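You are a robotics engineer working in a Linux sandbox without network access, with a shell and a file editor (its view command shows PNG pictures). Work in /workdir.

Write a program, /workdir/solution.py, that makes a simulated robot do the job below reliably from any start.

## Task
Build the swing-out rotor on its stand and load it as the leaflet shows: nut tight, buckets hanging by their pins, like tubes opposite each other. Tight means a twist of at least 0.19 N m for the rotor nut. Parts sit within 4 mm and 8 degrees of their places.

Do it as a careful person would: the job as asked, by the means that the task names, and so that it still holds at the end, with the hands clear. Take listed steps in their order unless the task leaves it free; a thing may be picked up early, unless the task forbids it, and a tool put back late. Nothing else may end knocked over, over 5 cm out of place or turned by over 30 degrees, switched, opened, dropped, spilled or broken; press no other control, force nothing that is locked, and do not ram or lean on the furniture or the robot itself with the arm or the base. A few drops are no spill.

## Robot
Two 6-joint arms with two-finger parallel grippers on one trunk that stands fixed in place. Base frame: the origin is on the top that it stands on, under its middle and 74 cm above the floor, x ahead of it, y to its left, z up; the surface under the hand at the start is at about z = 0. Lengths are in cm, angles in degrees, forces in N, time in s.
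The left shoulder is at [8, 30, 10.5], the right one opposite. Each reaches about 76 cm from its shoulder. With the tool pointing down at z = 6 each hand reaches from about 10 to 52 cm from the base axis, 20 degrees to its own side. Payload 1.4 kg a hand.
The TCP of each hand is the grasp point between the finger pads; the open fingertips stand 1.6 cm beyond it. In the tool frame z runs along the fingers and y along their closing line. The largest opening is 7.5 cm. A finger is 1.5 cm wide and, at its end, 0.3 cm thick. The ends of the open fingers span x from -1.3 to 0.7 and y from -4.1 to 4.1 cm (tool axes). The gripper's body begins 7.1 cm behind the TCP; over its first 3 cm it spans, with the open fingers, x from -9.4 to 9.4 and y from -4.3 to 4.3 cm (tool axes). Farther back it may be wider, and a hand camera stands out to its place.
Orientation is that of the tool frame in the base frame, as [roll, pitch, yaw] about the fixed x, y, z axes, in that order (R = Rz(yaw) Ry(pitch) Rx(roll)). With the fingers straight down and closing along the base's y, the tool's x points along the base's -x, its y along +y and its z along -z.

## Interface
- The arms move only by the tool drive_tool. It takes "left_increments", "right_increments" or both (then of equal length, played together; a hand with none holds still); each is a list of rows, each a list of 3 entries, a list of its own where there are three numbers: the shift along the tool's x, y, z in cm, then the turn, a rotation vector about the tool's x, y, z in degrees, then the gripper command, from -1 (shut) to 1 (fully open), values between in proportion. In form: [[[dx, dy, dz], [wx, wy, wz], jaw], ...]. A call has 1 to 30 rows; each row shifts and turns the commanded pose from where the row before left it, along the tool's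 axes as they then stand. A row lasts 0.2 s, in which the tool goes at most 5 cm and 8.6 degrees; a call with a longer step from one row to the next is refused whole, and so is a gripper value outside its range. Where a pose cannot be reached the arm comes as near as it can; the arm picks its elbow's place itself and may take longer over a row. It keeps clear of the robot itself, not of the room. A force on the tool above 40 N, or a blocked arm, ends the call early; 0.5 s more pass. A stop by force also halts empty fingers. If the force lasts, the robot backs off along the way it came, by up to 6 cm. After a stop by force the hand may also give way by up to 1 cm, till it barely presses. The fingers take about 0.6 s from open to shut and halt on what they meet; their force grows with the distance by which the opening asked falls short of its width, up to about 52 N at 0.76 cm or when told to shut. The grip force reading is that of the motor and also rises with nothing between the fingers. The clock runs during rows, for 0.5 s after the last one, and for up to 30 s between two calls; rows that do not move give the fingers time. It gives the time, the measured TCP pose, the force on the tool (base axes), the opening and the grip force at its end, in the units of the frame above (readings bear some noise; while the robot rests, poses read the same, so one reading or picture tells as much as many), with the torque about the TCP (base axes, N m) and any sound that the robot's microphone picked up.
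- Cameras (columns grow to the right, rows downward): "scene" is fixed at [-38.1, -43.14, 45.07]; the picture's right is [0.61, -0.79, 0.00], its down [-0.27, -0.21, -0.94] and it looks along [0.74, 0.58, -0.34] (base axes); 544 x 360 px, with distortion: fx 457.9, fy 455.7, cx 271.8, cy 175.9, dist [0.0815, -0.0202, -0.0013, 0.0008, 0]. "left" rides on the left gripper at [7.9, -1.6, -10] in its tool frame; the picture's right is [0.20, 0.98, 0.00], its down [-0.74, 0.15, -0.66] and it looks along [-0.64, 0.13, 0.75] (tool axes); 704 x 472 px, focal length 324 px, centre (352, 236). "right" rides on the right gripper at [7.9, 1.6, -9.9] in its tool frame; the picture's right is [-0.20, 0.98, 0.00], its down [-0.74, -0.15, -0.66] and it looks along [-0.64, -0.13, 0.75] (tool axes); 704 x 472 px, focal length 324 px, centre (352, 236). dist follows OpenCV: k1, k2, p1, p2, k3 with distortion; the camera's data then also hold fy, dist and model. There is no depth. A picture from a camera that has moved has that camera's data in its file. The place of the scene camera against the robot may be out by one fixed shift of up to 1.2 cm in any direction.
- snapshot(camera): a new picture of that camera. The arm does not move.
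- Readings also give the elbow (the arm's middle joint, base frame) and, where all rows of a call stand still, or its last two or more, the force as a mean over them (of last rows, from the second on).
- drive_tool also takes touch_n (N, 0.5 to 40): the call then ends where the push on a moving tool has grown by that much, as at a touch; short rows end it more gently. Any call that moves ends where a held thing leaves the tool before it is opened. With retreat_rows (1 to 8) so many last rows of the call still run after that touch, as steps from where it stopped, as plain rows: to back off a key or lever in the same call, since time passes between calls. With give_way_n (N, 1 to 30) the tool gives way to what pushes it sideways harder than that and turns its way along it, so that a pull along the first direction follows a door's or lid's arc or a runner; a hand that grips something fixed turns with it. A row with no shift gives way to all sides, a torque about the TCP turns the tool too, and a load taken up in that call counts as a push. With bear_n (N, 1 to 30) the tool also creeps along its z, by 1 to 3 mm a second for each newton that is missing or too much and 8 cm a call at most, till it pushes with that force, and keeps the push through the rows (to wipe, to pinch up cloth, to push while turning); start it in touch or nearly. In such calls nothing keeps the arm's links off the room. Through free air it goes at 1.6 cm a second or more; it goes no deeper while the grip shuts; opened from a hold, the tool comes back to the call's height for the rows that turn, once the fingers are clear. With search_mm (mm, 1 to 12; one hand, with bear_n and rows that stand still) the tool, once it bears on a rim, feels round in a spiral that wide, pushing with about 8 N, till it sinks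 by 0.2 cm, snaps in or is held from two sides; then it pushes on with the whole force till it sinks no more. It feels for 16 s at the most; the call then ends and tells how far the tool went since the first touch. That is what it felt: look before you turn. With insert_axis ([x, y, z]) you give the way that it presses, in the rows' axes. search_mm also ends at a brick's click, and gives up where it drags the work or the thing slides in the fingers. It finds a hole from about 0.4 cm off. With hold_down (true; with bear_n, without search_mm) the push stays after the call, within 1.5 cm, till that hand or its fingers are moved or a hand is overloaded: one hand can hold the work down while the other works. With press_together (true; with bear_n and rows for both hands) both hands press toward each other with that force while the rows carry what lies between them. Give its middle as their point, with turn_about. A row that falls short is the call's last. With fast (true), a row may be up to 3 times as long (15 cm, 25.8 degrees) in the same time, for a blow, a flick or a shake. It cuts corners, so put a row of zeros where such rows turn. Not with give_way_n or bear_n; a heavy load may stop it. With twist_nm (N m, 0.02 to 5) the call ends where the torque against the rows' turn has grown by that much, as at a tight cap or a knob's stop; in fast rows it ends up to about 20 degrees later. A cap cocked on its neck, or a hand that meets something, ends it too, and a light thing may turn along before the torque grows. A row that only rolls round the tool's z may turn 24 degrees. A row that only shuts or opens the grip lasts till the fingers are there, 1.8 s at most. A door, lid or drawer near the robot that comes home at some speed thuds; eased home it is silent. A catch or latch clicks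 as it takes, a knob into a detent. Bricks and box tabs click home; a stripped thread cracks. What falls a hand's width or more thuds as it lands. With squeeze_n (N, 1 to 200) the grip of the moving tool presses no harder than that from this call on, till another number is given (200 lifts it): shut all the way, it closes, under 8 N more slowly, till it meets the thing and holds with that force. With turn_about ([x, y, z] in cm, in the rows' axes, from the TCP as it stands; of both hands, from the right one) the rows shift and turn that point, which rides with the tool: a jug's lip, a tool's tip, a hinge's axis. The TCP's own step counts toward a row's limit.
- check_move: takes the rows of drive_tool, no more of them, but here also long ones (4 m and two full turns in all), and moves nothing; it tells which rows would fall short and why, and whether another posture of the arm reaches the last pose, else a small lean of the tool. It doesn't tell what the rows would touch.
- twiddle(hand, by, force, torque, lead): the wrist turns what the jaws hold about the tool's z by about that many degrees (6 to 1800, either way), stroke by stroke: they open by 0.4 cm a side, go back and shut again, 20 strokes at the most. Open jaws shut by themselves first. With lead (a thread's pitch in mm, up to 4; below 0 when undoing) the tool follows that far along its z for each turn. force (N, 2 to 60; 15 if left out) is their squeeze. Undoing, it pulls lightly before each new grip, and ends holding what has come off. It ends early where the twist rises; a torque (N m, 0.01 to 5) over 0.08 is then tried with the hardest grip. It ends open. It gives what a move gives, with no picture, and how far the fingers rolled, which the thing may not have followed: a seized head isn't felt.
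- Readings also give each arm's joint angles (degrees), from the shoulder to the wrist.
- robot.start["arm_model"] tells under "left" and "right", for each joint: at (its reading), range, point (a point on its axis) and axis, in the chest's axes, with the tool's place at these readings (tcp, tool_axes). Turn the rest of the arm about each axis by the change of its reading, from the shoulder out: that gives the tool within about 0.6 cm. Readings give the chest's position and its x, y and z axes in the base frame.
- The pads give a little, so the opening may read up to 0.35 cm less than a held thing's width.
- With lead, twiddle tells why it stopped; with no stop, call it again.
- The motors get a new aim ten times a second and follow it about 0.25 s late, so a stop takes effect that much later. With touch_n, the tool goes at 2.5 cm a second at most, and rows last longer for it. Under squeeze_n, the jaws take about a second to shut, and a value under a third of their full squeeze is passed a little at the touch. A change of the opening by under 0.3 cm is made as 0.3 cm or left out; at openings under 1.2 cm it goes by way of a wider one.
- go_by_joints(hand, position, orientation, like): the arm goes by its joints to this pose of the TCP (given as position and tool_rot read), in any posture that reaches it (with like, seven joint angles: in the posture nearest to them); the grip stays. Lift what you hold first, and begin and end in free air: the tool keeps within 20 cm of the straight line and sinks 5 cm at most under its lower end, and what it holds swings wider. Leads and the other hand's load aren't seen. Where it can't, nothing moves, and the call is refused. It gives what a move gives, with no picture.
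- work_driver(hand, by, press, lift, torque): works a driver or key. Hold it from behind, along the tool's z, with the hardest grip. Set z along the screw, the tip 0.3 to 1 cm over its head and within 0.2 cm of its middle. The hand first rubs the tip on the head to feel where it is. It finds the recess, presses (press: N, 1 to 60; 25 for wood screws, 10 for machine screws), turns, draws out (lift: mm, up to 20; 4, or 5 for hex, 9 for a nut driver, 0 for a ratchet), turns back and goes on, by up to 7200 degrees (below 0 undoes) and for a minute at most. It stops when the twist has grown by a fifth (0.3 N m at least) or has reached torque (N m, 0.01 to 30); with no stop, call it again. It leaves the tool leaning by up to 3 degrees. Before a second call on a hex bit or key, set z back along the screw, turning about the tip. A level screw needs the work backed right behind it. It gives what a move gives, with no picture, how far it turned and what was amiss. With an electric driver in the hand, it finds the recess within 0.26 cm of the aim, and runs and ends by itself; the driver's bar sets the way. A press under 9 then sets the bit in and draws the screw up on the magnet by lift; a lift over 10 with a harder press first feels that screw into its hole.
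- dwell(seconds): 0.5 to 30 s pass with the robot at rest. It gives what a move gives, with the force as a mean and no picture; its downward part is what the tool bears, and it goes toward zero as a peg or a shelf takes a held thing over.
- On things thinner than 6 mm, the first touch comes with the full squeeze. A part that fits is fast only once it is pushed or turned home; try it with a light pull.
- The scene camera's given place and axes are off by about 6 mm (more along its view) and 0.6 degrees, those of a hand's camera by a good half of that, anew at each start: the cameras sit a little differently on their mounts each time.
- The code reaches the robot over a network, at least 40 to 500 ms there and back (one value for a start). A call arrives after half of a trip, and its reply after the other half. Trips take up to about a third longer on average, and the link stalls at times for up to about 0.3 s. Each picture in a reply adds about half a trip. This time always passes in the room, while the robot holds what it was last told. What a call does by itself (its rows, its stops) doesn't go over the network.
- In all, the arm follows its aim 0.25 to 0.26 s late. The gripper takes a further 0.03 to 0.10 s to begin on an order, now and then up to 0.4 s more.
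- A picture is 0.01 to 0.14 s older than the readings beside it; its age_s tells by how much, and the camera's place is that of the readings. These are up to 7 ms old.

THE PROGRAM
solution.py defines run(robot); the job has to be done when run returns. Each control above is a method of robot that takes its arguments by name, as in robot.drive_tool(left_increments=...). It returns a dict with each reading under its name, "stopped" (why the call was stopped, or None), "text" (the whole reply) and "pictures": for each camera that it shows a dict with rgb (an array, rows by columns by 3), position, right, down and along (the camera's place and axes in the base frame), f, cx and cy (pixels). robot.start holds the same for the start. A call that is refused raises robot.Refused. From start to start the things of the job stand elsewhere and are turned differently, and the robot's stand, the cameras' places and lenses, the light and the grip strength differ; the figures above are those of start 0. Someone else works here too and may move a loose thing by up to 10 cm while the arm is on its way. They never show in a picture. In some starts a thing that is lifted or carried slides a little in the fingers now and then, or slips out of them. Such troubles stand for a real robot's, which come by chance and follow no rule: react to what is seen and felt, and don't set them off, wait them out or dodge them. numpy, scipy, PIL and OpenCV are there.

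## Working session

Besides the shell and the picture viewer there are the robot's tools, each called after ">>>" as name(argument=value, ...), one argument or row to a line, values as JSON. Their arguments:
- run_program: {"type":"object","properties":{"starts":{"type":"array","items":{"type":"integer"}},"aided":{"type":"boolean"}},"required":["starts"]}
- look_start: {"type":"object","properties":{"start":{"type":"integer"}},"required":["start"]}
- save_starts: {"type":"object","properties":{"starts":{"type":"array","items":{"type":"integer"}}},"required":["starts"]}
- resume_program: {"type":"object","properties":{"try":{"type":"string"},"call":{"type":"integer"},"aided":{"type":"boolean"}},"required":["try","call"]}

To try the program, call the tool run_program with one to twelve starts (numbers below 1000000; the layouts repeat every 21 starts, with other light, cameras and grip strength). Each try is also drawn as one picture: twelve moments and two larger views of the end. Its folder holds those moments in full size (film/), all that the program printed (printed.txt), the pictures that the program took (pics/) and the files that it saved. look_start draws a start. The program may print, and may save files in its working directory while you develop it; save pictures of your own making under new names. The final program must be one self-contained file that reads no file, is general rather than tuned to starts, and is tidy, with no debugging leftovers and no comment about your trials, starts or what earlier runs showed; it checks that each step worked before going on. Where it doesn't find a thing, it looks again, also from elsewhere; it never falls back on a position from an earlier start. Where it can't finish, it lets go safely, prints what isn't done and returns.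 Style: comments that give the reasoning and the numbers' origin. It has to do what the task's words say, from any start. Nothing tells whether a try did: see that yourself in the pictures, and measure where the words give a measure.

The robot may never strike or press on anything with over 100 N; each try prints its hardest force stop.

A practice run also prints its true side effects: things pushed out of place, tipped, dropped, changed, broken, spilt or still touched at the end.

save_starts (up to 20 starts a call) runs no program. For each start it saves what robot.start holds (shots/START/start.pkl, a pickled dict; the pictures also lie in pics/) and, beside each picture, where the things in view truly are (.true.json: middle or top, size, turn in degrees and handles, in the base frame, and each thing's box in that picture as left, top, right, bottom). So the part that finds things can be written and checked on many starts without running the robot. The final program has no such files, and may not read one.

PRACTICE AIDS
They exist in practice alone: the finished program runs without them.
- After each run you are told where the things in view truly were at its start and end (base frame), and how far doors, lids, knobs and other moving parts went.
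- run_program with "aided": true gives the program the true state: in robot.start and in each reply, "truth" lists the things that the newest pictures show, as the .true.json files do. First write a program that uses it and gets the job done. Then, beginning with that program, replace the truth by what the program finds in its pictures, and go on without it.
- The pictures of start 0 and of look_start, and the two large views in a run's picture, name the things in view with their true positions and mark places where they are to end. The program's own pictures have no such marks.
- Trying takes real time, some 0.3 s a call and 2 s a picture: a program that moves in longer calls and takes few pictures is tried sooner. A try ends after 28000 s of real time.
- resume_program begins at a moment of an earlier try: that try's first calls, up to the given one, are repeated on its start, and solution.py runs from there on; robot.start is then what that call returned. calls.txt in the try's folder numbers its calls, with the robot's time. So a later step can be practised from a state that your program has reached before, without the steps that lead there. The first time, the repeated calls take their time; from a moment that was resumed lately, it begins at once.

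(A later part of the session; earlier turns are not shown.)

```bash
cd /workdir && ls && wc -l src/*.py && ls tools runs | head -120 && df -h . && free -m
```

```text
old
pics
runs
shots
solution.py
src
start0
tools
   154 src/a_base.py
   254 src/b_shapes.py
   289 src/c_picture.py
    60 src/e_kin.py
   424 src/f_map.py
   138 src/g_arm.py
   208 src/h_plan.py
   223 src/i_look.py
   694 src/j_job.py
    31 src/kin0.py
    75 src/vis0.py
  2550 total
runs:
002_start1
003_start9
004_start9
005_start9
006_start9
007_start21
007_start22
007_start23
007_start24
007_start25
007_start26
007_start27
007_start28
007_start29
007_start30
007_start31
008_start11
009_start0
010_start0
011_start0
012_start0
013_start0
014_start0
015_start33
015_start34
015_start35
015_start36
015_start37
015_start38
015_start39
015_start40
016_start0
017_start0
018_start0
019_start0
020_start0
021_start0
022_start0
023_start0
024_start0
025_start0
026_start1
026_start2
026_start3
026_start4
026_start5
026_start6
027_start5
028_start5
029_start49
029_start50
029_start51
029_start52
029_start53
029_start54
030_start49
030_start50
030_start51
030_start52
030_start53
030_start54
031_start55
031_start56
031_start57
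031_start58
031_start59
031_start60
032_start61
032_start62
032_start63
032_start64
032_start65
032_start67
032_start78
032_start80
033_start61
033_start64
033_start65
034_start100
034_start87
034_start89
034_start90
034_start91
034_start92
034_start93
034_start94
034_start95
034_start96
034_start97
034_start98

tools:
alllay.py
at.sh
bl.py
boxpose.py
build.py
cases.pkl
cases.py
chk.py
dims.json
dims.py
dropall.sh
drops.py
ed.py
env.py
fing.py
foot.py
fullrep.py
heldseq.py
inserts.py
last.sh
lay.json
layouts.py
mont.py
moved.py
old.py
replay.py
res.sh
Filesystem      Size  Used Avail Use% Mounted on
/dev/vda        252G   13G   70G  15% /
               total        used        free      shared  buff/cache   available
Mem:            3984         346        3188          13         695        3638
Swap:              0           0           0
```

```bash
cd /workdir && cat src/a_base.py src/b_shapes.py src/c_picture.py
```

```text
"""Builds the swing-out rotor on its stand and loads it.

The leaflet's order: collar, rotor, washer, nut (tight), four buckets, four sleeves, four tubes
with like tubes opposite each other.

The arms' readings are some degrees off, and the fits are a fraction of a millimetre wide, so all
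is measured by the hand cameras: models of the parts are fitted to the edges in each picture, and
one Kalman filter keeps the places of the parts together with the errors of both arms. A held part
and its seat are measured in the same picture, where most of what is left of those errors cancels.

Lengths are in cm and angles in degrees. A pose is a 4 x 4 matrix in the base frame; a part's own
frame has its origin in the middle of its underside.
"""
import collections
import contextlib
import functools
import itertools
import math

import cv2
import numpy as np
from scipy.spatial.transform import Rotation

EYE3 = np.eye(3)
EX, EY, EZ = EYE3
inv = np.linalg.inv


def norm(v):
    return np.sqrt(np.einsum("...i,...i", v, v))


def unit(v):
    return v / (norm(v)[..., None] + 1e-12)


def wrap(angle, period=360.0):
    return (angle + period / 2) % period - period / 2


def rot(vector):
    """The matrix of a rotation vector."""
    return Rotation.from_rotvec(vector, degrees=True).as_matrix()


def rotvec(matrix):
    return Rotation.from_matrix(matrix[..., :3, :3]).as_rotvec(degrees=True)


def pose(place=(0, 0, 0), axes=EYE3):
    place, axes = np.asarray(place, float), np.asarray(axes, float)
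    out = np.zeros(np.broadcast_shapes(place.shape[:-1], axes.shape[:-2]) + (4, 4))
    out[..., :3, :3], out[..., :3, 3], out[..., 3, 3] = axes, place, 1
    return out


def upright(place, yaw=0.0):
    return pose(place, rot(yaw * EZ))


def raised(frame, height):
    return pose(np.multiply.outer(height, EZ)) @ frame


def about(point, vector):
    """The motion that turns by a rotation vector about a point."""
    turn = rot(vector)
    return pose(point - turn @ point, turn)


def carry(frame, points):
    """Points given in a frame (or in each of several), in the frame's parent."""
    points = np.asarray(points, float)
    if frame.ndim == 2:
        return points @ frame[:3, :3].T + frame[:3, 3]
    return points @ frame[:, :3, :3].transpose(0, 2, 1) + frame[:, None, :3, 3]


def nudged(frame, step, pivot):
    """A pose shifted by step[:3] and turned by step[3:] about the pivot."""
    return pose(step[:3]) @ about(pivot, step[3:]) @ frame


def step_between(old, new, pivot):
    """The step that nudged() needs to get from one pose to the other."""
    motion = new @ inv(old)
    return np.r_[carry(motion, pivot) - pivot, rotvec(motion)]


def lever(arm):
    """Turns a step about one point into the same step about a point that lies `arm` from it."""
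    out = np.tile(np.eye(6), (*np.shape(arm)[:-1], 1, 1))
    out[..., :3, 3:] = np.radians(np.cross(np.asarray(arm)[..., None, :], EYE3))
    return out


def in_axes(frame):
    """Turns a step in a frame's own axes into the same step in its parent's axes."""
    out = np.zeros((*frame.shape[:-2], 6, 6))
    out[..., :3, :3] = out[..., 3:, 3:] = frame[..., :3, :3]
    return out


def between(old, new, shift=3.0, turn=6.0):
    """Poses on the straight way to a new one, at most this shift and turn apart."""
    step = step_between(old, new, old[:3, 3])
    count = int(max(norm(step[:3]) / shift, norm(step[3:]) / turn)) + 1
    return [nudged(old, step * (k + 1) / count, old[:3, 3]) for k in range(count)]


def bearing_of(way):
    return np.degrees(np.arctan2(way[..., 1], way[..., 0]))


def yaw_of(frame):
    return bearing_of(frame[:3, 0])


def tilt_of(frame):
    return math.degrees(math.acos(np.clip(frame[2, 2], -1, 1)))


def lies(frame):
    return frame[2, 2] < 0.5


def heading(yaw):
    yaw = np.radians(yaw)
    return np.stack([np.cos(yaw), np.sin(yaw), 0 * yaw], -1)


def hand_axes(yaw, pitch):
    """Tool axes with a level closing line and the fingers `pitch` ahead of straight down."""
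    yaw, pitch = np.broadcast_arrays(yaw, np.radians(pitch))
    ahead, sin, cos = heading(yaw), np.sin(pitch)[..., None], np.cos(pitch)[..., None]
    return np.stack([-cos * ahead - sin * EZ, heading(yaw + 90), sin * ahead - cos * EZ], -1)


def hand_angles(frame):
    """Yaw and pitch of a tool pose, as hand_axes() takes them."""
    yaw = math.degrees(math.atan2(-frame[0, 1], frame[1, 1]))
    return yaw, math.degrees(math.atan2(frame[:3, 2] @ heading(yaw), -frame[2, 2]))


class Stuck(Exception):
    """The job cannot be finished."""


class Trouble(Exception):
    """A step did not work; it may be tried again."""


class NoWay(Trouble):
    """A move could not be planned, so nothing has moved."""
# ---------------------------------------------------------------------------- the parts' shapes
# The sizes were measured in close-up pictures of the parts.

def ring(radius, z, count, start=0.0, sweep=360.0):
    return radius * heading(start + sweep * (np.arange(count) + 0.5) / count) + z * EZ


def corners(half_x, half_y, z):
    return [(x * half_x, y * half_y, z) for x, y in ((1, 1), (-1, 1), (-1, -1), (1, -1), (1, 1))]


def slab(start, way, low, high):
    """Where a ray enters and leaves the space between two parallel planes."""
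    way = np.where(abs(way) < 1e-9, 1e-9, way)
    a, b = (low - start) / way, (high - start) / way
    return np.minimum(a, b), np.maximum(a, b)


class Shape:
    """A kind of part: its edges, the solids that hide what lies behind it, and its colour."""

    def __init__(self, name, count, radius, height, colour=None, period=0.0, spacing=0.1):
        self.name, self.count, self.radius, self.height = name, count, radius, height
        self.colour = colour  # ranges of log(R/G), log(B/G) and log(G), against the table's
        self.period = period  # the turn after which it looks the same again; 0 if it is round
        self.spacing = spacing
        self.middle = self.landmark = height / 2 * EZ  # the landmark is what pictures fix best
        self.fixed = np.zeros((0, 7))  # point, tangent, and 1 for an edge that shows the turn
        self.walls, self.drums, self.boxes = [], np.zeros((0, 3)), np.zeros((0, 2, 3))
        self.inside = self.outside = None
        self.axes, self.level = EZ[None], height / 2  # its axis and its middle's height, at rest
        self.fallen = None

    def circle(self, radius, z, frame=np.eye(4), keyed=False):
        points = ring(radius, 0, int(2 * math.pi * radius / self.spacing))
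        tangents = unit(np.cross(EZ, points)) @ frame[:3, :3].T
        self.fixed = np.r_[self.fixed, np.c_[carry(frame, points + z * EZ), tangents,
                                             np.full(len(points), keyed)]]
        return self

    def samples(self, a, b, keyed):
        count = max(2, int(norm(b - a) / self.spacing))
        return np.c_[a + np.outer((np.arange(count) + 0.5) / count, b - a),
                     np.tile([*unit(b - a), keyed], (count, 1))]

    def path(self, points, yaw=0.0):
        points = carry(upright((0, 0, 0), yaw), points)
        self.fixed = np.vstack([self.fixed, *(self.samples(a, b, True)
                                              for a, b in zip(points, points[1:]))])
        return self

    def solid(self, radius, low, high):
        """A round part whose edges are too faint or hidden to be measured."""
        self.drums = np.r_[self.drums, [(radius, low, high)]]
        return self

    def wall(self, radii, heights, frame=np.eye(4), keyed=False):
        """A round wall or a cone, from one radius and height to another."""
        self.walls.append((np.broadcast_to(radii, 2), np.array(heights), frame, keyed))
        return self

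    def drum(self, radius, low, high, rims=(True, True)):
        self.wall(radius, (low, high))
        for z in itertools.compress((low, high), rims):
            self.circle(radius, z)
        return self.solid(radius, low, high)

    def box(self, low, high, yaw=0.0):
        ends = carry(upright((0, 0, 0), yaw), [low, high])
        self.boxes = np.r_[self.boxes, [[ends.min(0), ends.max(0)]]]
        return self

    def probes(self, inside, foot, head, bottom=0.0):
        """Points that show its colour and points that do not, for a view along its own x."""
        sides = [(0, s * (r + 0.55), z) for s in (1, -1)
                 for r, z in np.linspace((foot, bottom), (head, self.height), 5)]
        self.inside = np.vstack([ring(r, z, 8) for r, z in inside])
        self.outside = np.r_[sides, ring(head + 0.7, self.height, 5, -75, 150),
                             ring(foot + 0.7, bottom, 5, 105, 150)]
        return self

    def topples(self, foot, head, inside, colour=None):
        """Tells how it looks when it has fallen over and lies on two rims, each (radius, height)."""
        incline = (head[0] - foot[0]) / (head[1] - foot[1])
        fallen = self.fallen = Shape(self.name, 0, self.radius, self.height, colour or self.colour)
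        fallen.probes(inside, foot[0], head[0])
        fallen.outside = np.r_[fallen.outside[:10], np.outer((-2.5, self.height + 2.5), EZ)]
        fallen.axes = unit(ring(1, incline, 36))
        fallen.level = foot[0] + incline * (self.height / 2 - foot[1])
        return self

    def edges(self, eye):
        """The fixed edges, and the outlines of the round walls as seen from the eye."""
        found = [self.fixed]
        for radii, heights, frame, keyed in self.walls:
            x, y, z = carry(inv(frame), eye)
            at_eye = radii[0] + (z - heights[0]) * (radii[1] - radii[0]) / (heights[1] - heights[0])
            if math.hypot(x, y) > abs(at_eye):
                graze = math.acos(at_eye / math.hypot(x, y))
                for side in heading(np.degrees(math.atan2(y, x) + np.r_[graze, -graze])):
                    ends = np.outer(radii, side) + np.outer(heights, EZ)
                    found.append(self.samples(*carry(frame, ends), keyed))
        return np.vstack(found)

    def hides(self, points, eye, margin):
        """Which points its solids, grown by the margin, hide from the eye."""
        way = eye - points
        radius, low, high = self.drums.T[:, :, None]
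        a = (way[:, :2] ** 2).sum(1) + 1e-12
        b = (points[:, :2] * way[:, :2]).sum(1)
        root = b * b - a * ((points[:, :2] ** 2).sum(1) - (radius + margin) ** 2)
        half = np.sqrt(np.maximum(root, 0))
        enter, leave = slab(points[:, 2], way[:, 2], low - margin, high + margin)
        hidden = (np.maximum(np.maximum(enter, (-b - half) / a), 0)
                  < np.minimum(np.minimum(leave, (half - b) / a), 1)).any(0)
        enter, leave = slab(points, way, self.boxes[:, :1] - margin, self.boxes[:, 1:] + margin)
        return hidden | (np.maximum(enter.max(2), 0) < np.minimum(leave.min(2), 1)).any(0)

    def distance(self, points):
        """How far points in its own frame are from its solids."""
        radius, low, high = self.drums.T[:, :, None]
        beyond = np.stack([norm(points[:, :2]) - radius,
                           np.maximum(low - points[:, 2], points[:, 2] - high)], -1)
        past = np.maximum(self.boxes[:, :1] - points, points - self.boxes[:, 1:])
        return np.r_[norm(np.maximum(beyond, 0)), norm(np.maximum(past, 0))].min(0)


SHOULDER, SHAFT_TOP, STUD_TOP = 6.6, 10.25, 12.5  # heights on the stand
FORK_RADIUS, FORK_FLOOR, PIN_HEIGHT, PIN_RADIUS = 6.36, 0.4, 5.8, 0.3
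TUBE_FOOT = 0.6  # the height of a tube's tip in the rack
PALE = ((0.018, 0.09), (0.0, 0.09))  # bare metal is neutral, and the table a little green


def make_stand():
    stand = Shape("stand", 1, 6.2, STUD_TOP, ((-0.14, 0.05), (0.05, 0.24), (-1.6, -0.5)), 90)
    stand.drum(6.2, 0, 1.2).circle(5.8, 1.62).drum(1.28, 2.9, SHOULDER + 0.05, (False, True))
    stand.solid(5.8, 0, 1.6).solid(1.7, 0, 2.3)
    stand.drum(0.375, SHAFT_TOP, STUD_TOP - 0.1, (False, False)).circle(0.3, STUD_TOP)
    stand.box((-0.67, -0.67, SHOULDER), (0.67, 0.67, SHAFT_TOP))
    for yaw in range(0, 360, 90):
        stand.path([(0.67, 0.67, SHOULDER + 0.05), (0.67, 0.67, SHAFT_TOP)], yaw)
        for z in (SHOULDER + 0.05, SHAFT_TOP):
            stand.path([(0.67, -0.67, z), (0.67, 0.67, z)], yaw)
    stand.inside = np.r_[ring(5.7, 1.2, 16), ring(3, 1.6, 8), ring(0.7, 5.5, 4)]
    stand.outside = np.r_[ring(6.8, 1.4, 6, 20, 70), ring(6.8, 1.4, 6, -90, 70),
                          ring(6.8, 0, 12, 90, 180)]
    return stand


def make_rotor():
    rotor = Shape("rotor", 1, 8.2, 2.6, (*PALE, (-0.55, 0.35)), 90, 0.13)
    rotor.drum(1.78, 1.2, 2.55, (False, False)).circle(1.72, 2.6)
    rotor.box((-3.6, -3.6, 0), (3.6, 3.6, 1.18))
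    inside, outside = [], []
    for yaw in range(0, 360, 90):
        rotor.path([(0.725, -0.725, 2.6), (0.725, 0.725, 2.6)], yaw)
        rotor.path([(3.6, -1.9, 1.18), (3.6, 1.9, 1.18)], yaw)
        for y, (x0, x1) in itertools.product((2.455, -2.455), ((3.6, 5.89), (6.83, 7.7))):
            block = np.add(corners((x1 - x0) / 2, 0.358, 1.16), ((x0 + x1) / 2, y, 0))
            rotor.path(block if x0 > 4 else block[[2, 3, 0, 1]], yaw)
            rotor.box((x0, y - 0.35, 0), (x1, y + 0.35, 1.16), yaw)
        turn = upright((0, 0, 0), yaw)
        inside += [carry(turn, [(x, y, 0.8) for x in (2.6, 4.4, 5.4, 7.2) for y in (2.45, -2.45)])]
        outside += [carry(turn, [(5.2, 0, 0.6), (6.4, 0.9, 0.6), (6.4, -0.9, 0.6), (7.6, 0, 0.6),
                                 (4.5, 4.5, 0.6), (6.5, 4, 0.6), (6.5, -4, 0.6), (9, 2.45, 0.6)])]
    rotor.inside, rotor.outside = np.vstack(inside), np.vstack(outside)
    return rotor


def make_bucket():
    bucket = Shape("bucket", 4, 2.0, 8.0, ((-0.3, 0.3), (-0.3, 0.35), (-9, -0.8)), 180)
    bucket.drum(1.754, 0.1, 5.31, (True, False)).drum(2.0, 5.31, 8.0).circle(1.63, 8.0)
    for side in (90, -90):
        pin = pose(PIN_HEIGHT * EZ, rot(side * EX))
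        bucket.wall(0.29, (2.0, 2.9), pin, True).circle(0.29, 2.9, pin, True)
    bucket.box((-0.18, -2.85, PIN_HEIGHT - 0.18), (0.18, 2.85, PIN_HEIGHT + 0.18))
    inside = [(1.3, 0.7), (1.3, 3), (1.5, 5.5), (1.5, 7.7)]
    return bucket.probes(inside, 1.75, 2.0).topples((1.754, 0.1), (2.0, 5.31), inside)


def make_sleeve():
    sleeve = Shape("sleeve", 4, 1.8, 8.6, ((-0.9, -0.18), (0.3, 0.9), (-2, 0.3)))
    sleeve.drum(1.463, 0.2, 7.25, (False, False)).drum(1.8, 7.25, 8.6).circle(0.864, 8.6)
    inside = [(1.0, 1), (1.0, 3.5), (1.0, 6), (1.35, 8.5)]
    return sleeve.probes(inside, 1.46, 1.8).topples((1.463, 0.2), (1.8, 7.25), inside)


def make_tube(name, filled_to, cap, cap_or_liquid):
    tube = Shape(name, 2, 1.1, 11.9, cap).drum(1.08, 10.69, 11.9).wall((0.24, 0.745), (0, 1.6))
    # The outlines of the clear wall and of the liquid may blur into one, so only a core is solid.
    tube.wall(0.825, (2.0, 10.69)).wall(0.725, (1.8, filled_to)).circle(0.725, filled_to)
    tube.solid(0.6, 1.6, filled_to)
    tube.landmark, tube.level = 11.3 * EZ, tube.level + TUBE_FOOT
    inside, liquid = [(0.85, 10.9), (0.85, 11.7)], [(0.4, 2), (0.4, 4), (0.4, 5.8)]
< truncated lines 349-436 >
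...inv(self.eye.given_mount)
        self.camera = None  # its true pose, as the map has it
        self.rgb = np.asarray(data["rgb"], np.uint8)
        if np.any(data.get("dist", 0)):
            lens = np.array([[self.focal, 0, self.centre[0]], [0, self.focal, self.centre[1]], EZ])
            self.rgb = cv2.undistort(self.rgb, lens, np.array(data["dist"], float))
        self.size = np.array(self.rgb.shape[1::-1])
        self.grain = max(1.5, 4 * float(np.median(norm(self.slope[::4, ::4]))))
        self.some_tones = self.tone[::6, ::6].copy()
        self.table_tone = None
        self.colours = {}
        self.mask = np.zeros(self.size[::-1], np.uint8)

    def image(self):
        """The root evens out the grain between dark and bright parts."""
        return cv2.GaussianBlur(np.sqrt(np.float32(self.rgb) * 255), (0, 0), 0.7)

    def slope(self):
        """For each pixel, the gradient of the channel that changes most."""
        smooth = cv2.GaussianBlur(self.image, (0, 0), 1.0)
        slopes = [cv2.Sobel(smooth, -1, k, 1 - k, scale=1 / 8) for k in (1, 0)]
        strongest = (slopes[0] ** 2 + slopes[1] ** 2).argmax(2)[..., None]
        return np.dstack([np.take_along_axis(each, strongest, 2) for each in slopes])

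    def tone(self):
        """For each pixel log(R/G), log(B/G) and log(G)."""
        red, green, blue = cv2.split(np.log(cv2.GaussianBlur(np.float32(self.rgb), (0, 0), 1.2) + 4))
        return np.dstack([red - green, blue - green, green])

    def shelve(self):
        """Frees the 25 MB that were worked out from the pixels, until they are needed again."""
        self.colours.clear()
        for name in ("image", "slope", "tone"):
            vars(self).pop(name, None)

    def project(self, points, camera=None):
        camera = self.camera if camera is None else camera
        local = (points - camera[:3, 3]) @ camera[:3, :3]
        return local[..., :2] / np.maximum(local[..., 2:], 0.05) * self.focal + self.centre

    def mask_hand(self):
        """Marks the pixels that the hand itself covers."""
        mask = np.zeros(self.size[::-1], np.uint8)
        solids = [s for solid in FINGER_SOLIDS for s in on_fingers(solid, self.gap)]
        for solid in [*solids, list(itertools.product((-9, 0.3), (-4.4, 4.4), (-7.2, -10.5)))]:
            pixels = np.clip(self.project(np.array(solid), self.eye.mount), -4000, 4000)
            cv2.fillConvexPoly(mask, cv2.convexHull(pixels.round().astype(np.int32)), 1)
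        self.mask = cv2.dilate(mask, np.ones((9, 9), np.uint8))
        self.mask[:3] = self.mask[-3:] = self.mask[:, :3] = self.mask[:, -3:] = 1

    def shows(self, pixels):
        return pick_pixels(self.mask, pixels, cv2.INTER_NEAREST, beyond=1) == 0

    def greenest(self):
        """The tint of the greener of the bright pixels: the table's, if it is in view."""
        tones = self.some_tones[self.mask[::6, ::6] == 0]
        tones = tones[tones[:, 2] > np.percentile(tones[:, 2], 90) - 0.45]
        green = tones[:, 0] + tones[:, 1]
        return np.median(tones[green <= np.percentile(green, 15) + 0.04, :2], 0)

    def expose(self):
        """A camera's colour cast stays, while its exposure changes from picture to picture."""
        tones = self.some_tones[self.mask[::6, ::6] == 0]
        table = norm(tones[:, :2] - self.eye.table_tint) < 0.025
        light = np.median(tones[table, 2]) if table.mean() > 0.03 else np.percentile(tones[:, 2], 70)
        self.table_tone = np.r_[self.eye.table_tint, light]

    def colour(self, shape):
        """From 0 to 1, how much each pixel has the shape's colour; NaN where the hand is."""
        if shape not in self.colours:
            low, high = np.array(shape.colour, np.float32).T
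            tone = self.tone - self.table_tone.astype(np.float32)
            within = np.minimum(tone - low, high - tone) / np.float32([0.02, 0.02, 0.1])
            within = np.minimum(np.minimum(within[..., 0], within[..., 1]), within[..., 2])
            self.colours[shape] = np.where(self.mask, np.nan, np.clip(within + 0.5, 0, 1))
        return self.colours[shape]

    def share_of(self, shape, frames, probes):
        """For each pose: the share of these points that has the shape's colour, if half show."""
        values = pick_pixels(self.colour(shape), self.project(carry(frames, probes)),
                             cv2.INTER_NEAREST, beyond=math.nan)
        shown = np.isfinite(values).sum(-1)
        return np.where(shown > 0.45 * len(probes), np.nansum(values, -1) / (shown + 1e-9), np.nan)

    def colour_match(self, shape, frames):
        """For each pose: how much more of its colour is inside the outline than around it."""
        return self.share_of(shape, frames, shape.inside) - self.share_of(shape, frames, shape.outside)

    def outline(self, shape, frame, others=(), keyed=True):
        """The edge samples in view, some 3 pixels apart, and how many an unhidden part has."""
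        eye = self.camera[:3, 3]
        own_eye = carry(inv(frame), eye)
        stride = 3 * norm(own_eye - shape.landmark) / self.focal / shape.spacing
        edges = shape.edges(own_eye)
        edges = edges[np.unique(np.arange(0, len(edges), max(stride, 1)).astype(int))]
        edges = edges[~shape.hides(edges[:, :3], own_eye, -0.025) & (edges[:, 6] <= keyed)]
        points = carry(frame, edges[:, :3])
        seen = self.shows(self.project(points))
        for other, other_frame in others:
            back = inv(other_frame)
            seen[seen] = ~other.hides(carry(back, points[seen]), carry(back, eye), 0.06)
        return edges[seen], len(edges)

    def sides(self, shape, edges, frame, pixels):
        """For each edge sample, whether the part shows this far along its normal, and against it."""
        eye = carry(inv(frame), self.camera[:3, 3])
        way = edges[:, :3] - eye
        aside = pixels * norm(way)[:, None] / self.focal * unit(np.cross(way, edges[:, 3:6]))
        return shape.hides(eye + 3 * np.r_[way + aside, way - aside], eye, 0).reshape(2, -1).T

    def linearise(self, edges, frame, pivot):
        """Pixels and normals of edge samples, and how a step of the part moves them across."""
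        points = carry(frame, edges[:, :3])
        pixels = self.project(points)
        along = unit(self.project(points + 0.01 * edges[:, 3:6] @ frame[:3, :3].T) - pixels)
        normals = along[:, ::-1] * (-1, 1)
        depth = np.maximum((points - self.camera[:3, 3]) @ self.camera[:3, 2], 1)
        push = np.c_[self.focal * normals, -(normals * (pixels - self.centre)).sum(1)]
        push = push @ self.camera[:3, :3].T / depth[:, None]
        return pixels, normals, np.c_[push, np.radians(np.cross(points - pivot, push))]

    def find_edges(self, pixels, normals, reach):
        """Offset along the normal and strength of the edge that best matches each sample."""
        offsets = np.arange(-reach - 1, reach + 1.01, 0.5)
        line = pixels[:, None] + offsets[:, None] * normals[:, None]
        aside = 1.2 * normals[:, None, ::-1] * (-1, 1)
        profile = pick_pixels(self.image, np.array([line - aside, line, line + aside]),
                              cv2.INTER_CUBIC).mean(0)
        slope = np.sqrt(((profile[:, 2:] - profile[:, :-2]) ** 2).mean(2))
        before, here, after, offsets = slope[:, :-2], slope[:, 1:-1], slope[:, 2:], offsets[2:-2]
        here_is_peak = (here >= before) & (here > after) & (here > self.grain)
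        merit = here_is_peak * np.sqrt(here) * np.exp(-0.5 * (offsets / (0.6 * reach)) ** 2)
        exact = offsets + 0.25 * (before - after) / np.minimum(before - 2 * here + after, -1e-6)
        best = np.arange(len(pixels)), merit.argmax(1)
        return exact[best] * here_is_peak[best], here[best] * here_is_peak[best]

    def best_shift(self, pixels, normals, reach):
        """The shift in the picture that lays the samples on the most edges."""
        steps = np.arange(-reach, reach + 1, 2.0)
        shifts = np.stack(np.meshgrid(steps, steps), -1).reshape(-1, 2)
        few = slice(None, None, len(pixels) // 150 + 1)
        slopes = pick_pixels(self.slope, pixels[few] + shifts[:, None])
        across = abs((slopes * normals[few]).sum(-1))
        lengthwise = abs((slopes * normals[few, ::-1] * (-1, 1)).sum(-1))
        merit = np.clip(across - lengthwise, 0, 3 * self.grain).mean(1)
        return shifts[(merit * np.exp(-0.15 * (norm(shifts) / reach) ** 2)).argmax()]

    def outlines(self, parts, motion, rough):
        """The edge samples of several parts that are moved as one, where they are before it.

        Also tells their sides(), and the share of all samples that is in view.
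        """
        found, shown, whole = [], 0, 0
        for shape, frame, others, keyed in parts:
            others = [(other, motion @ other_frame) for other, other_frame in others]
            edges, count = self.outline(shape, motion @ frame, others, keyed)
            shown += len(edges)
            whole += count * (0.65 if shape in TUBES else 1)  # a tube is mostly seen in a hole
            close, sides = (self.sides(shape, edges, motion @ frame, each) for each in (0.25, 2.5))
            edges = np.c_[carry(frame, edges[:, :3]), edges[:, 3:6] @ frame[:3, :3].T, sides]
            # Inner edges are faint and would catch on the outline: those that run close beside it
            # always, and the others while the pose is rough.
            outer = ~close.all(1)
            few = rough and outer.sum() > len(outer) / 4 and shape not in (ROTOR, *TUBES)
            found.append(edges[outer if few else outer | sides.all(1)])
        edges = np.vstack(found)
        return edges, edges[:, 6:], shown / max(whole, 1)

    def colour_across(self, shape, pixels, normals, sides):
        """From -1 to 1, how well the shape's colour keeps to its own sides of these edge samples."""
        beside = pixels[:, None] + np.c_[[2.5, -2.5]] * normals[:, None]
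        tint = pick_pixels(self.colour(shape), beside, cv2.INTER_NEAREST, beyond=math.nan)
        return (np.nansum((tint - 0.5) * (2 * sides - 1), 1) * sides.any(1)).mean()

    def fit(self, parts, pivot, spread, start=None):
        """Fits parts to the edges as one body, from a pose whose error has this covariance.

        Each part is given as shape, pose, what may hide it, and whether its turn is known. The
        result's step about the pivot leads to the fitted pose; info and pull are the normal
        equations of the picture alone. None means that too little is in view.
        """
        prior = inv(spread + 1e-6 * np.eye(6))
        step = np.zeros(6) if start is None else start
        for stage, reach in enumerate((0, 6, 4, 3, 2, 2)):
            motion = nudged(np.eye(4), step, pivot)
            if stage in (0, 1, 3):
                edges, sides, share = self.outlines(parts, motion, stage < 3)
                if len(edges) < 16:
                    return None
            pixels, normals, moves = self.linearise(edges, motion, pivot + step[:3])
            if reach:
                offsets, strength = self.find_edges(pixels, normals, reach)
            else:
                doubt = math.sqrt(np.percentile(((moves @ spread) * moves).sum(1), 90))
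                if doubt < 1.5:
                    continue
                far = min(3 * doubt // 2 * 2, 50 if start is None else 10)
                offsets = normals @ self.best_shift(pixels, normals, far)
                strength = np.full(len(edges), 0.3 * self.grain)
            offsets = offsets + moves @ step
            centre = start if start is not None and stage < 2 else np.zeros(6)
            for _ in range(4):  # reweighted least squares, so that stray edges lose their say
                miss = offsets - moves @ step
                weight = np.minimum(strength / (4 * self.grain), 1) / PIXEL_NOISE ** 2
                weight = weight / (1 + (miss / (0.25 * reach)) ** 2) if reach else weight
                info, pull = (moves.T * weight) @ moves, (moves.T * weight) @ offsets
                step = np.linalg.solve(info + prior, pull + prior @ centre)
        matched = (strength > 0) & (abs(offsets - moves @ step) < 0.8)
        # Outlines count most, inner edges less, and those of a clear wall least.
        quality = np.average(matched, weights=np.interp(sides.sum(1), (0, 1, 2), (0.5, 2, 1)))
        # Like edges lie side by side on these parts; strength and colour tell the right ones.
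        merit = 0.3 * quality + 0.7 * np.mean(matched * np.minimum(strength / (5 * self.grain), 1))
        if len(parts) == 1 and parts[0][0] in PARTS:
            merit += 0.35 * self.colour_across(parts[0][0], pixels, normals, sides)
        surprise = step @ prior @ step
        return Fit(step, info, pull, quality, share, len(edges), surprise, merit - surprise / 200)

    def find_turn(self, shape, frame, others):
        """The turn at which the pins or the square shaft match; None where it is not clear."""
        turns = np.arange(0, shape.period, 2.5)
        merits = np.zeros(len(turns))
        for k, turn in enumerate(turns):
            turned = frame @ upright((0, 0, 0), turn)
            edges = self.outline(shape, turned, others)[0]
            edges = edges[edges[:, 6] > 0]
            if len(edges):
                offsets, strength = self.find_edges(*self.linearise(edges, turned, EZ)[:2], 2)
                merits[k] = np.sum(np.minimum(strength / (3 * self.grain), 1)
                                   * np.exp(-(offsets / 0.9) ** 2) - 0.25)
        best = merits.argmax()
        rival = merits[abs(wrap(turns - turns[best], shape.period)) > 14].max()
        return turns[best] if merits[best] > max(3, 1.4 * rival + 1) else None


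class Eye:
    """A hand camera's place on its gripper, which the open fingers' outline tells."""

    # The mounts are off by some 3 mm and 0.3 degrees.
    SPREAD = np.diag([0.35, 0.35, 0.35, 0.35, 0.35, 0.35]) ** 2

    def __init__(self, data, tool):
        self.given_mount = self.mount = inv(tool) @ camera_pose(data)
        self.info, self.pull = inv(self.SPREAD), np.zeros(6)
        self.table_tint = None

    def calibrate(self, picture):
        picture.camera = self.given_mount
        shift = lever(-self.given_mount[:3, 3])
        fit = picture.fit([(FINGERS, np.eye(4), (), True)], np.zeros(3), shift @ self.SPREAD @ shift.T)
        if fit and fit.quality > 0.5:
            self.info, self.pull = self.info + shift.T @ fit.info @ shift, self.pull + shift.T @ fit.pull
            step = shift @ np.linalg.solve(self.info, self.pull)
            self.mount = inv(nudged(np.eye(4), step, np.zeros(3))) @ self.given_mount


# The part of the table where the job's things may stand, in steps of 0.5 cm.
TABLE_X, TABLE_Y = np.arange(-12, 85, 0.5), np.arange(-58, 80, 0.5)
TABLE_GRID = np.stack(np.meshgrid(TABLE_X, TABLE_Y, [0.0], indexing="ij"), -1).reshape(-1, 3)
```

```bash
cd /workdir && sed -n 190,260p src/b_shapes.py; sed -n 1,30p src/c_picture.py; cat src/e_kin.py
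```

```text
    # The outlines of the clear wall and of the liquid may blur into one, so only a core is solid.
    tube.wall(0.825, (2.0, 10.69)).wall(0.725, (1.8, filled_to)).circle(0.725, filled_to)
    tube.solid(0.6, 1.6, filled_to)
    tube.landmark, tube.level = 11.3 * EZ, tube.level + TUBE_FOOT
    inside, liquid = [(0.85, 10.9), (0.85, 11.7)], [(0.4, 2), (0.4, 4), (0.4, 5.8)]
    tube.topples((0.79, 1.6), (1.08, 10.69), liquid + inside, cap_or_liquid)
    return tube.probes(inside, 1.0, 1.0, bottom=10.7)


def make_leaflet():
    """An easel whose printed face looks along its own -y and leans back by 20 degrees."""
    leaflet = Shape("leaflet", 1, 23.0, 26.5, ((0.032, 0.13), (-0.06, 0.05), (-0.6, 0.7)), 360, 0.4)
    foot, top = np.array([0, -9.65, 0.05]), np.array([0, 0, 26.5])

    def face(across, up):
        return foot + up * (top - foot) + across * EX

    leaflet.path([face(-21, 0.7), face(-21, 0), face(21, 0), face(21, 0.7)])
    for up in np.arange(0.05, 1, 0.1):
        leaflet.box((-21, -9.65 * (1 - up) + 0.5, 0), (21, 9.65 * (1 - up), 26.5 * up))
    return leaflet


YELLOW, RED = ((0.1, 0.45), (-1.6, -0.4)), ((0.55, 1.7), (-0.45, 0.15))
STAND, ROTOR, LEAFLET = make_stand(), make_rotor(), make_leaflet()
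BUCKET, SLEEVE = make_bucket(), make_sleeve()
COLLAR = Shape("collar", 1, 1.7, 1.2, (*YELLOW, (-1.5, 0.1))).drum(1.7, 0, 1.2).circle(1.12, 1.2)
COLLAR.probes([(1.4, 1.2), (1.4, 0.7)], 1.7, 1.7)
WASHER = Shape("washer", 1, 1.5, 0.8, (*PALE, (-0.3, 0.9))).drum(1.5, 0, 0.8).circle(0.42, 0.8)
WASHER.probes([(1.1, 0.8), (0.8, 0.8)], 1.5, 1.5)
NUT = Shape("nut", 1, 1.6, 1.8, (*RED, (-2.4, -0.7))).drum(1.56, 0.6, 1.8).circle(0.39, 1.8)
NUT.solid(1.0, 0, 0.6).probes([(1.1, 1.8), (1.1, 0.9)], 1.6, 1.6, bottom=0.3)
RED_TUBE = make_tube("red tube", 6.2, (*RED, (-1.8, -0.3)),
                     ((0.2, 1.7), (-0.25, 0.2), (-1.8, -0.3)))
YELLOW_TUBE = make_tube("yellow tube", 9.2, (*YELLOW, (-0.7, 0.7)),
                        ((0.1, 0.45), (-1.6, -0.22), (-0.7, 0.7)))
TUBES = (RED_TUBE, YELLOW_TUBE)
TABLE = Shape("table", 1, 0.0, 0.0, ((-0.04, 0.022), (-0.045, 0.035), (-0.7, 0.5)))
RACK = Shape("rack", 1, 9.5, 7.0).box((-9, -3.1, 0), (9, 3.1, 7))
PARTS = (STAND, SLEEVE, BUCKET, ROTOR, *TUBES, NUT, COLLAR, WASHER)

# How each part is held: its width there, the lowest height on it that the fingertips may reach
# (clear of the table, the rotor's plate, the fork or the bucket's rim), and the squeeze in N.
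Grip = collections.namedtuple("Grip", "width floor squeeze")
GRIPS = {COLLAR: Grip(3.4, 0.18, 20), ROTOR: Grip(3.6, 1.38, 35), WASHER: Grip(3.0, 0.14, 20),
         NUT: Grip(3.2, 0.35, 20), BUCKET: Grip(4.0, 6.55, 25), SLEEVE: Grip(3.6, 7.45, 20),
         RED_TUBE: Grip(2.2, 10.3, 14), YELLOW_TUBE: Grip(2.2, 10.3, 14)}

# The fingers in the tool frame, as (x, distance outward from the pad, z).
OPEN = 7.5
FINGER_OUTLINE = np.array([(-3.377, 0, -2.3), (-0.724, 0, 1.392), (0.498, 0, 1.502),
                           (0.65, 0.233, 1.431), (0.74, 0.668, -1.405), (0.851, 2.06, -5.0)])
FINGER_SOLIDS = (np.r_[FINGER_OUTLINE[:5], [(0.75, 0, -2.3)]],
                 np.r_[FINGER_OUTLINE[[0, 4, 5]], [(0.85, 2.45, -6.1), (0.75, 0, -6.8),
                                                   (-9, 0, -6.5), (-4, 2.45, -6.8)]],
                 np.array(list(itertools.product((-7.5, -1), (-4.9, 2.6), (-6.1, -7.5)))))


def on_fingers(points, gap):
    return [(points + gap / 2 * EY) * (1, side, 1) for side in (1, -1)]


FINGERS = Shape("fingers", 1, 8.0, 0.0, period=360)
FINGERS.path(on_fingers(FINGER_OUTLINE, OPEN)[0]).path(on_fingers(FINGER_OUTLINE, OPEN)[1])

# ---------------------------------------------------------------------------- pictures

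PIXEL_NOISE = 0.4  # of one edge sample; generous, as neighbours err alike
Fit = collections.namedtuple("Fit", "step info pull quality share count surprise merit")


def camera_pose(data):
    axes = np.array([data["right"], data["down"], data["along"]]).T
    return pose(data["position"], Rotation.from_matrix(axes).as_matrix())


def pick_pixels(image, pixels, interpolation=cv2.INTER_LINEAR, beyond=None):
    """The image's values at pixels of any array shape."""
    flat = np.clip(pixels, -9, 9000).astype(np.float32).reshape(-1, 2)
    grid = np.resize(flat, (len(flat) // 512 + 1, 512, 2))  # remap() takes no long rows
    border = cv2.BORDER_REPLICATE if beyond is None else cv2.BORDER_CONSTANT
    values = cv2.remap(image, grid, None, interpolation, None, border, beyond or 0)
    return values.reshape(-1, *image.shape[2:])[:len(flat)].reshape(pixels.shape[:-1]
                                                                    + image.shape[2:])


class Picture:
    """A hand camera's picture, with the means to measure parts in it."""

    def __init__(self, data, hand):
        self.hand, self.eye, self.gap = hand, hand.eye, hand.gap
        self.focal, self.centre = data["f"], np.array([data["cx"], data["cy"]]) - 0.5
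        self.read = camera_pose(data) @ inv(self.eye.given_mount)
        self.camera = None  # its true pose, as the map has it
        self.rgb = np.asarray(data["rgb"], np.uint8)
class Linkage:
    """An arm's geometry, from the robot's own arm model."""

    def __init__(self, start, side):
        model = start["arm_model"][side]
        real = [0, 1, 3, 4, 5, 6]  # the third of the seven joints is a dummy
        point = np.array(model["point"])[real] + start["chest position"]
        axis = np.array(model["axis"])[real]
        reach = np.linalg.lstsq(np.c_[axis[4], -axis[5]], point[5] - point[4], rcond=None)[0][0]
        wrist = point[4] + reach * axis[4]  # where the last two axes meet
        tcp = np.array(model["tcp"]) + start["chest position"]
        tool_axes = np.array(model["tool_axes"])
        self.base = np.r_[point[0, :2], point[1, 2]]
        self.shoulder_out = norm(point[1] - self.base)
        self.upper, self.fore, self.neck = norm(np.diff([*point[1:4], wrist], axis=0))
        self.wrist_in_tool = tool_axes @ (wrist - tcp)
        self.zero, self.sign = np.zeros(6), np.ones(6)
        angles, _, axes = self.solve(pose(tcp, tool_axes.T)[None])
        self.sign = np.sign((axes[0] * axis).sum(1))
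        self.zero = np.array(model["at"])[real] - self.sign * angles[0]
        self.range = np.array(model["range"])[real]

    def solve(self, tools):
        """For each tool pose, elbow up: joint angles, a point on each joint's axis, the axes."""
        along = tools[:, :3, 2]
        wrist = carry(tools, [self.wrist_in_tool])[:, 0]
        swing = bearing_of(wrist - self.base)
        out, side = heading(swing), heading(swing + 90)
        lean = (along * side).sum(1)
        neck = unit(along - lean[:, None] * side)
        shoulder, knuckle = self.base + self.shoulder_out * out, wrist - self.neck * neck
        span = norm(knuckle - shoulder)

        def from_vertical(v):
            return np.arctan2((v * out).sum(1), v[:, 2]) % (2 * math.pi)

        def corner(a, b, opposite):
            return np.arccos(np.clip((a * a + b * b - opposite * opposite) / (2 * a * b), -1, 1))

        lift = from_vertical(knuckle - shoulder) - corner(self.upper, span, self.fore)
        bend = math.pi - corner(self.upper, self.fore, span)
        elbow = shoulder + self.upper * (np.sin(lift)[:, None] * out + np.cos(lift)[:, None] * EZ)
        cross = np.cross(neck, side)
        roll = np.arctan2((np.cross(-cross, tools[:, :3, 0]) * along).sum(1),
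                          -(cross * tools[:, :3, 0]).sum(1))
        angles = np.degrees([np.radians(swing), lift, bend, from_vertical(neck) - lift - bend,
                             np.arcsin(np.clip(lean, -1, 1)), roll]).T
        points = np.stack([self.base + 0 * out, shoulder, elbow, knuckle, wrist, wrist], 1)
        axes = np.stack([EZ + 0 * out, side, side, side, cross, along], 1)
        return self.zero + self.sign * wrap(angles), points, axes

    def leeway(self, tools):
        """Degrees left to the nearest joint limit or to a straight elbow, and the joints' places."""
        angles, points, _ = self.solve(tools)
        left = np.minimum(angles - self.range[:, 0], self.range[:, 1] - angles).min(1)
        bend = self.sign[2] * (angles[:, 2] - self.zero[2])
        # Near a straight elbow 5 degrees of bend give as little room as 1 does elsewhere.
        return np.minimum(left, (bend - 10) / 5), points
```

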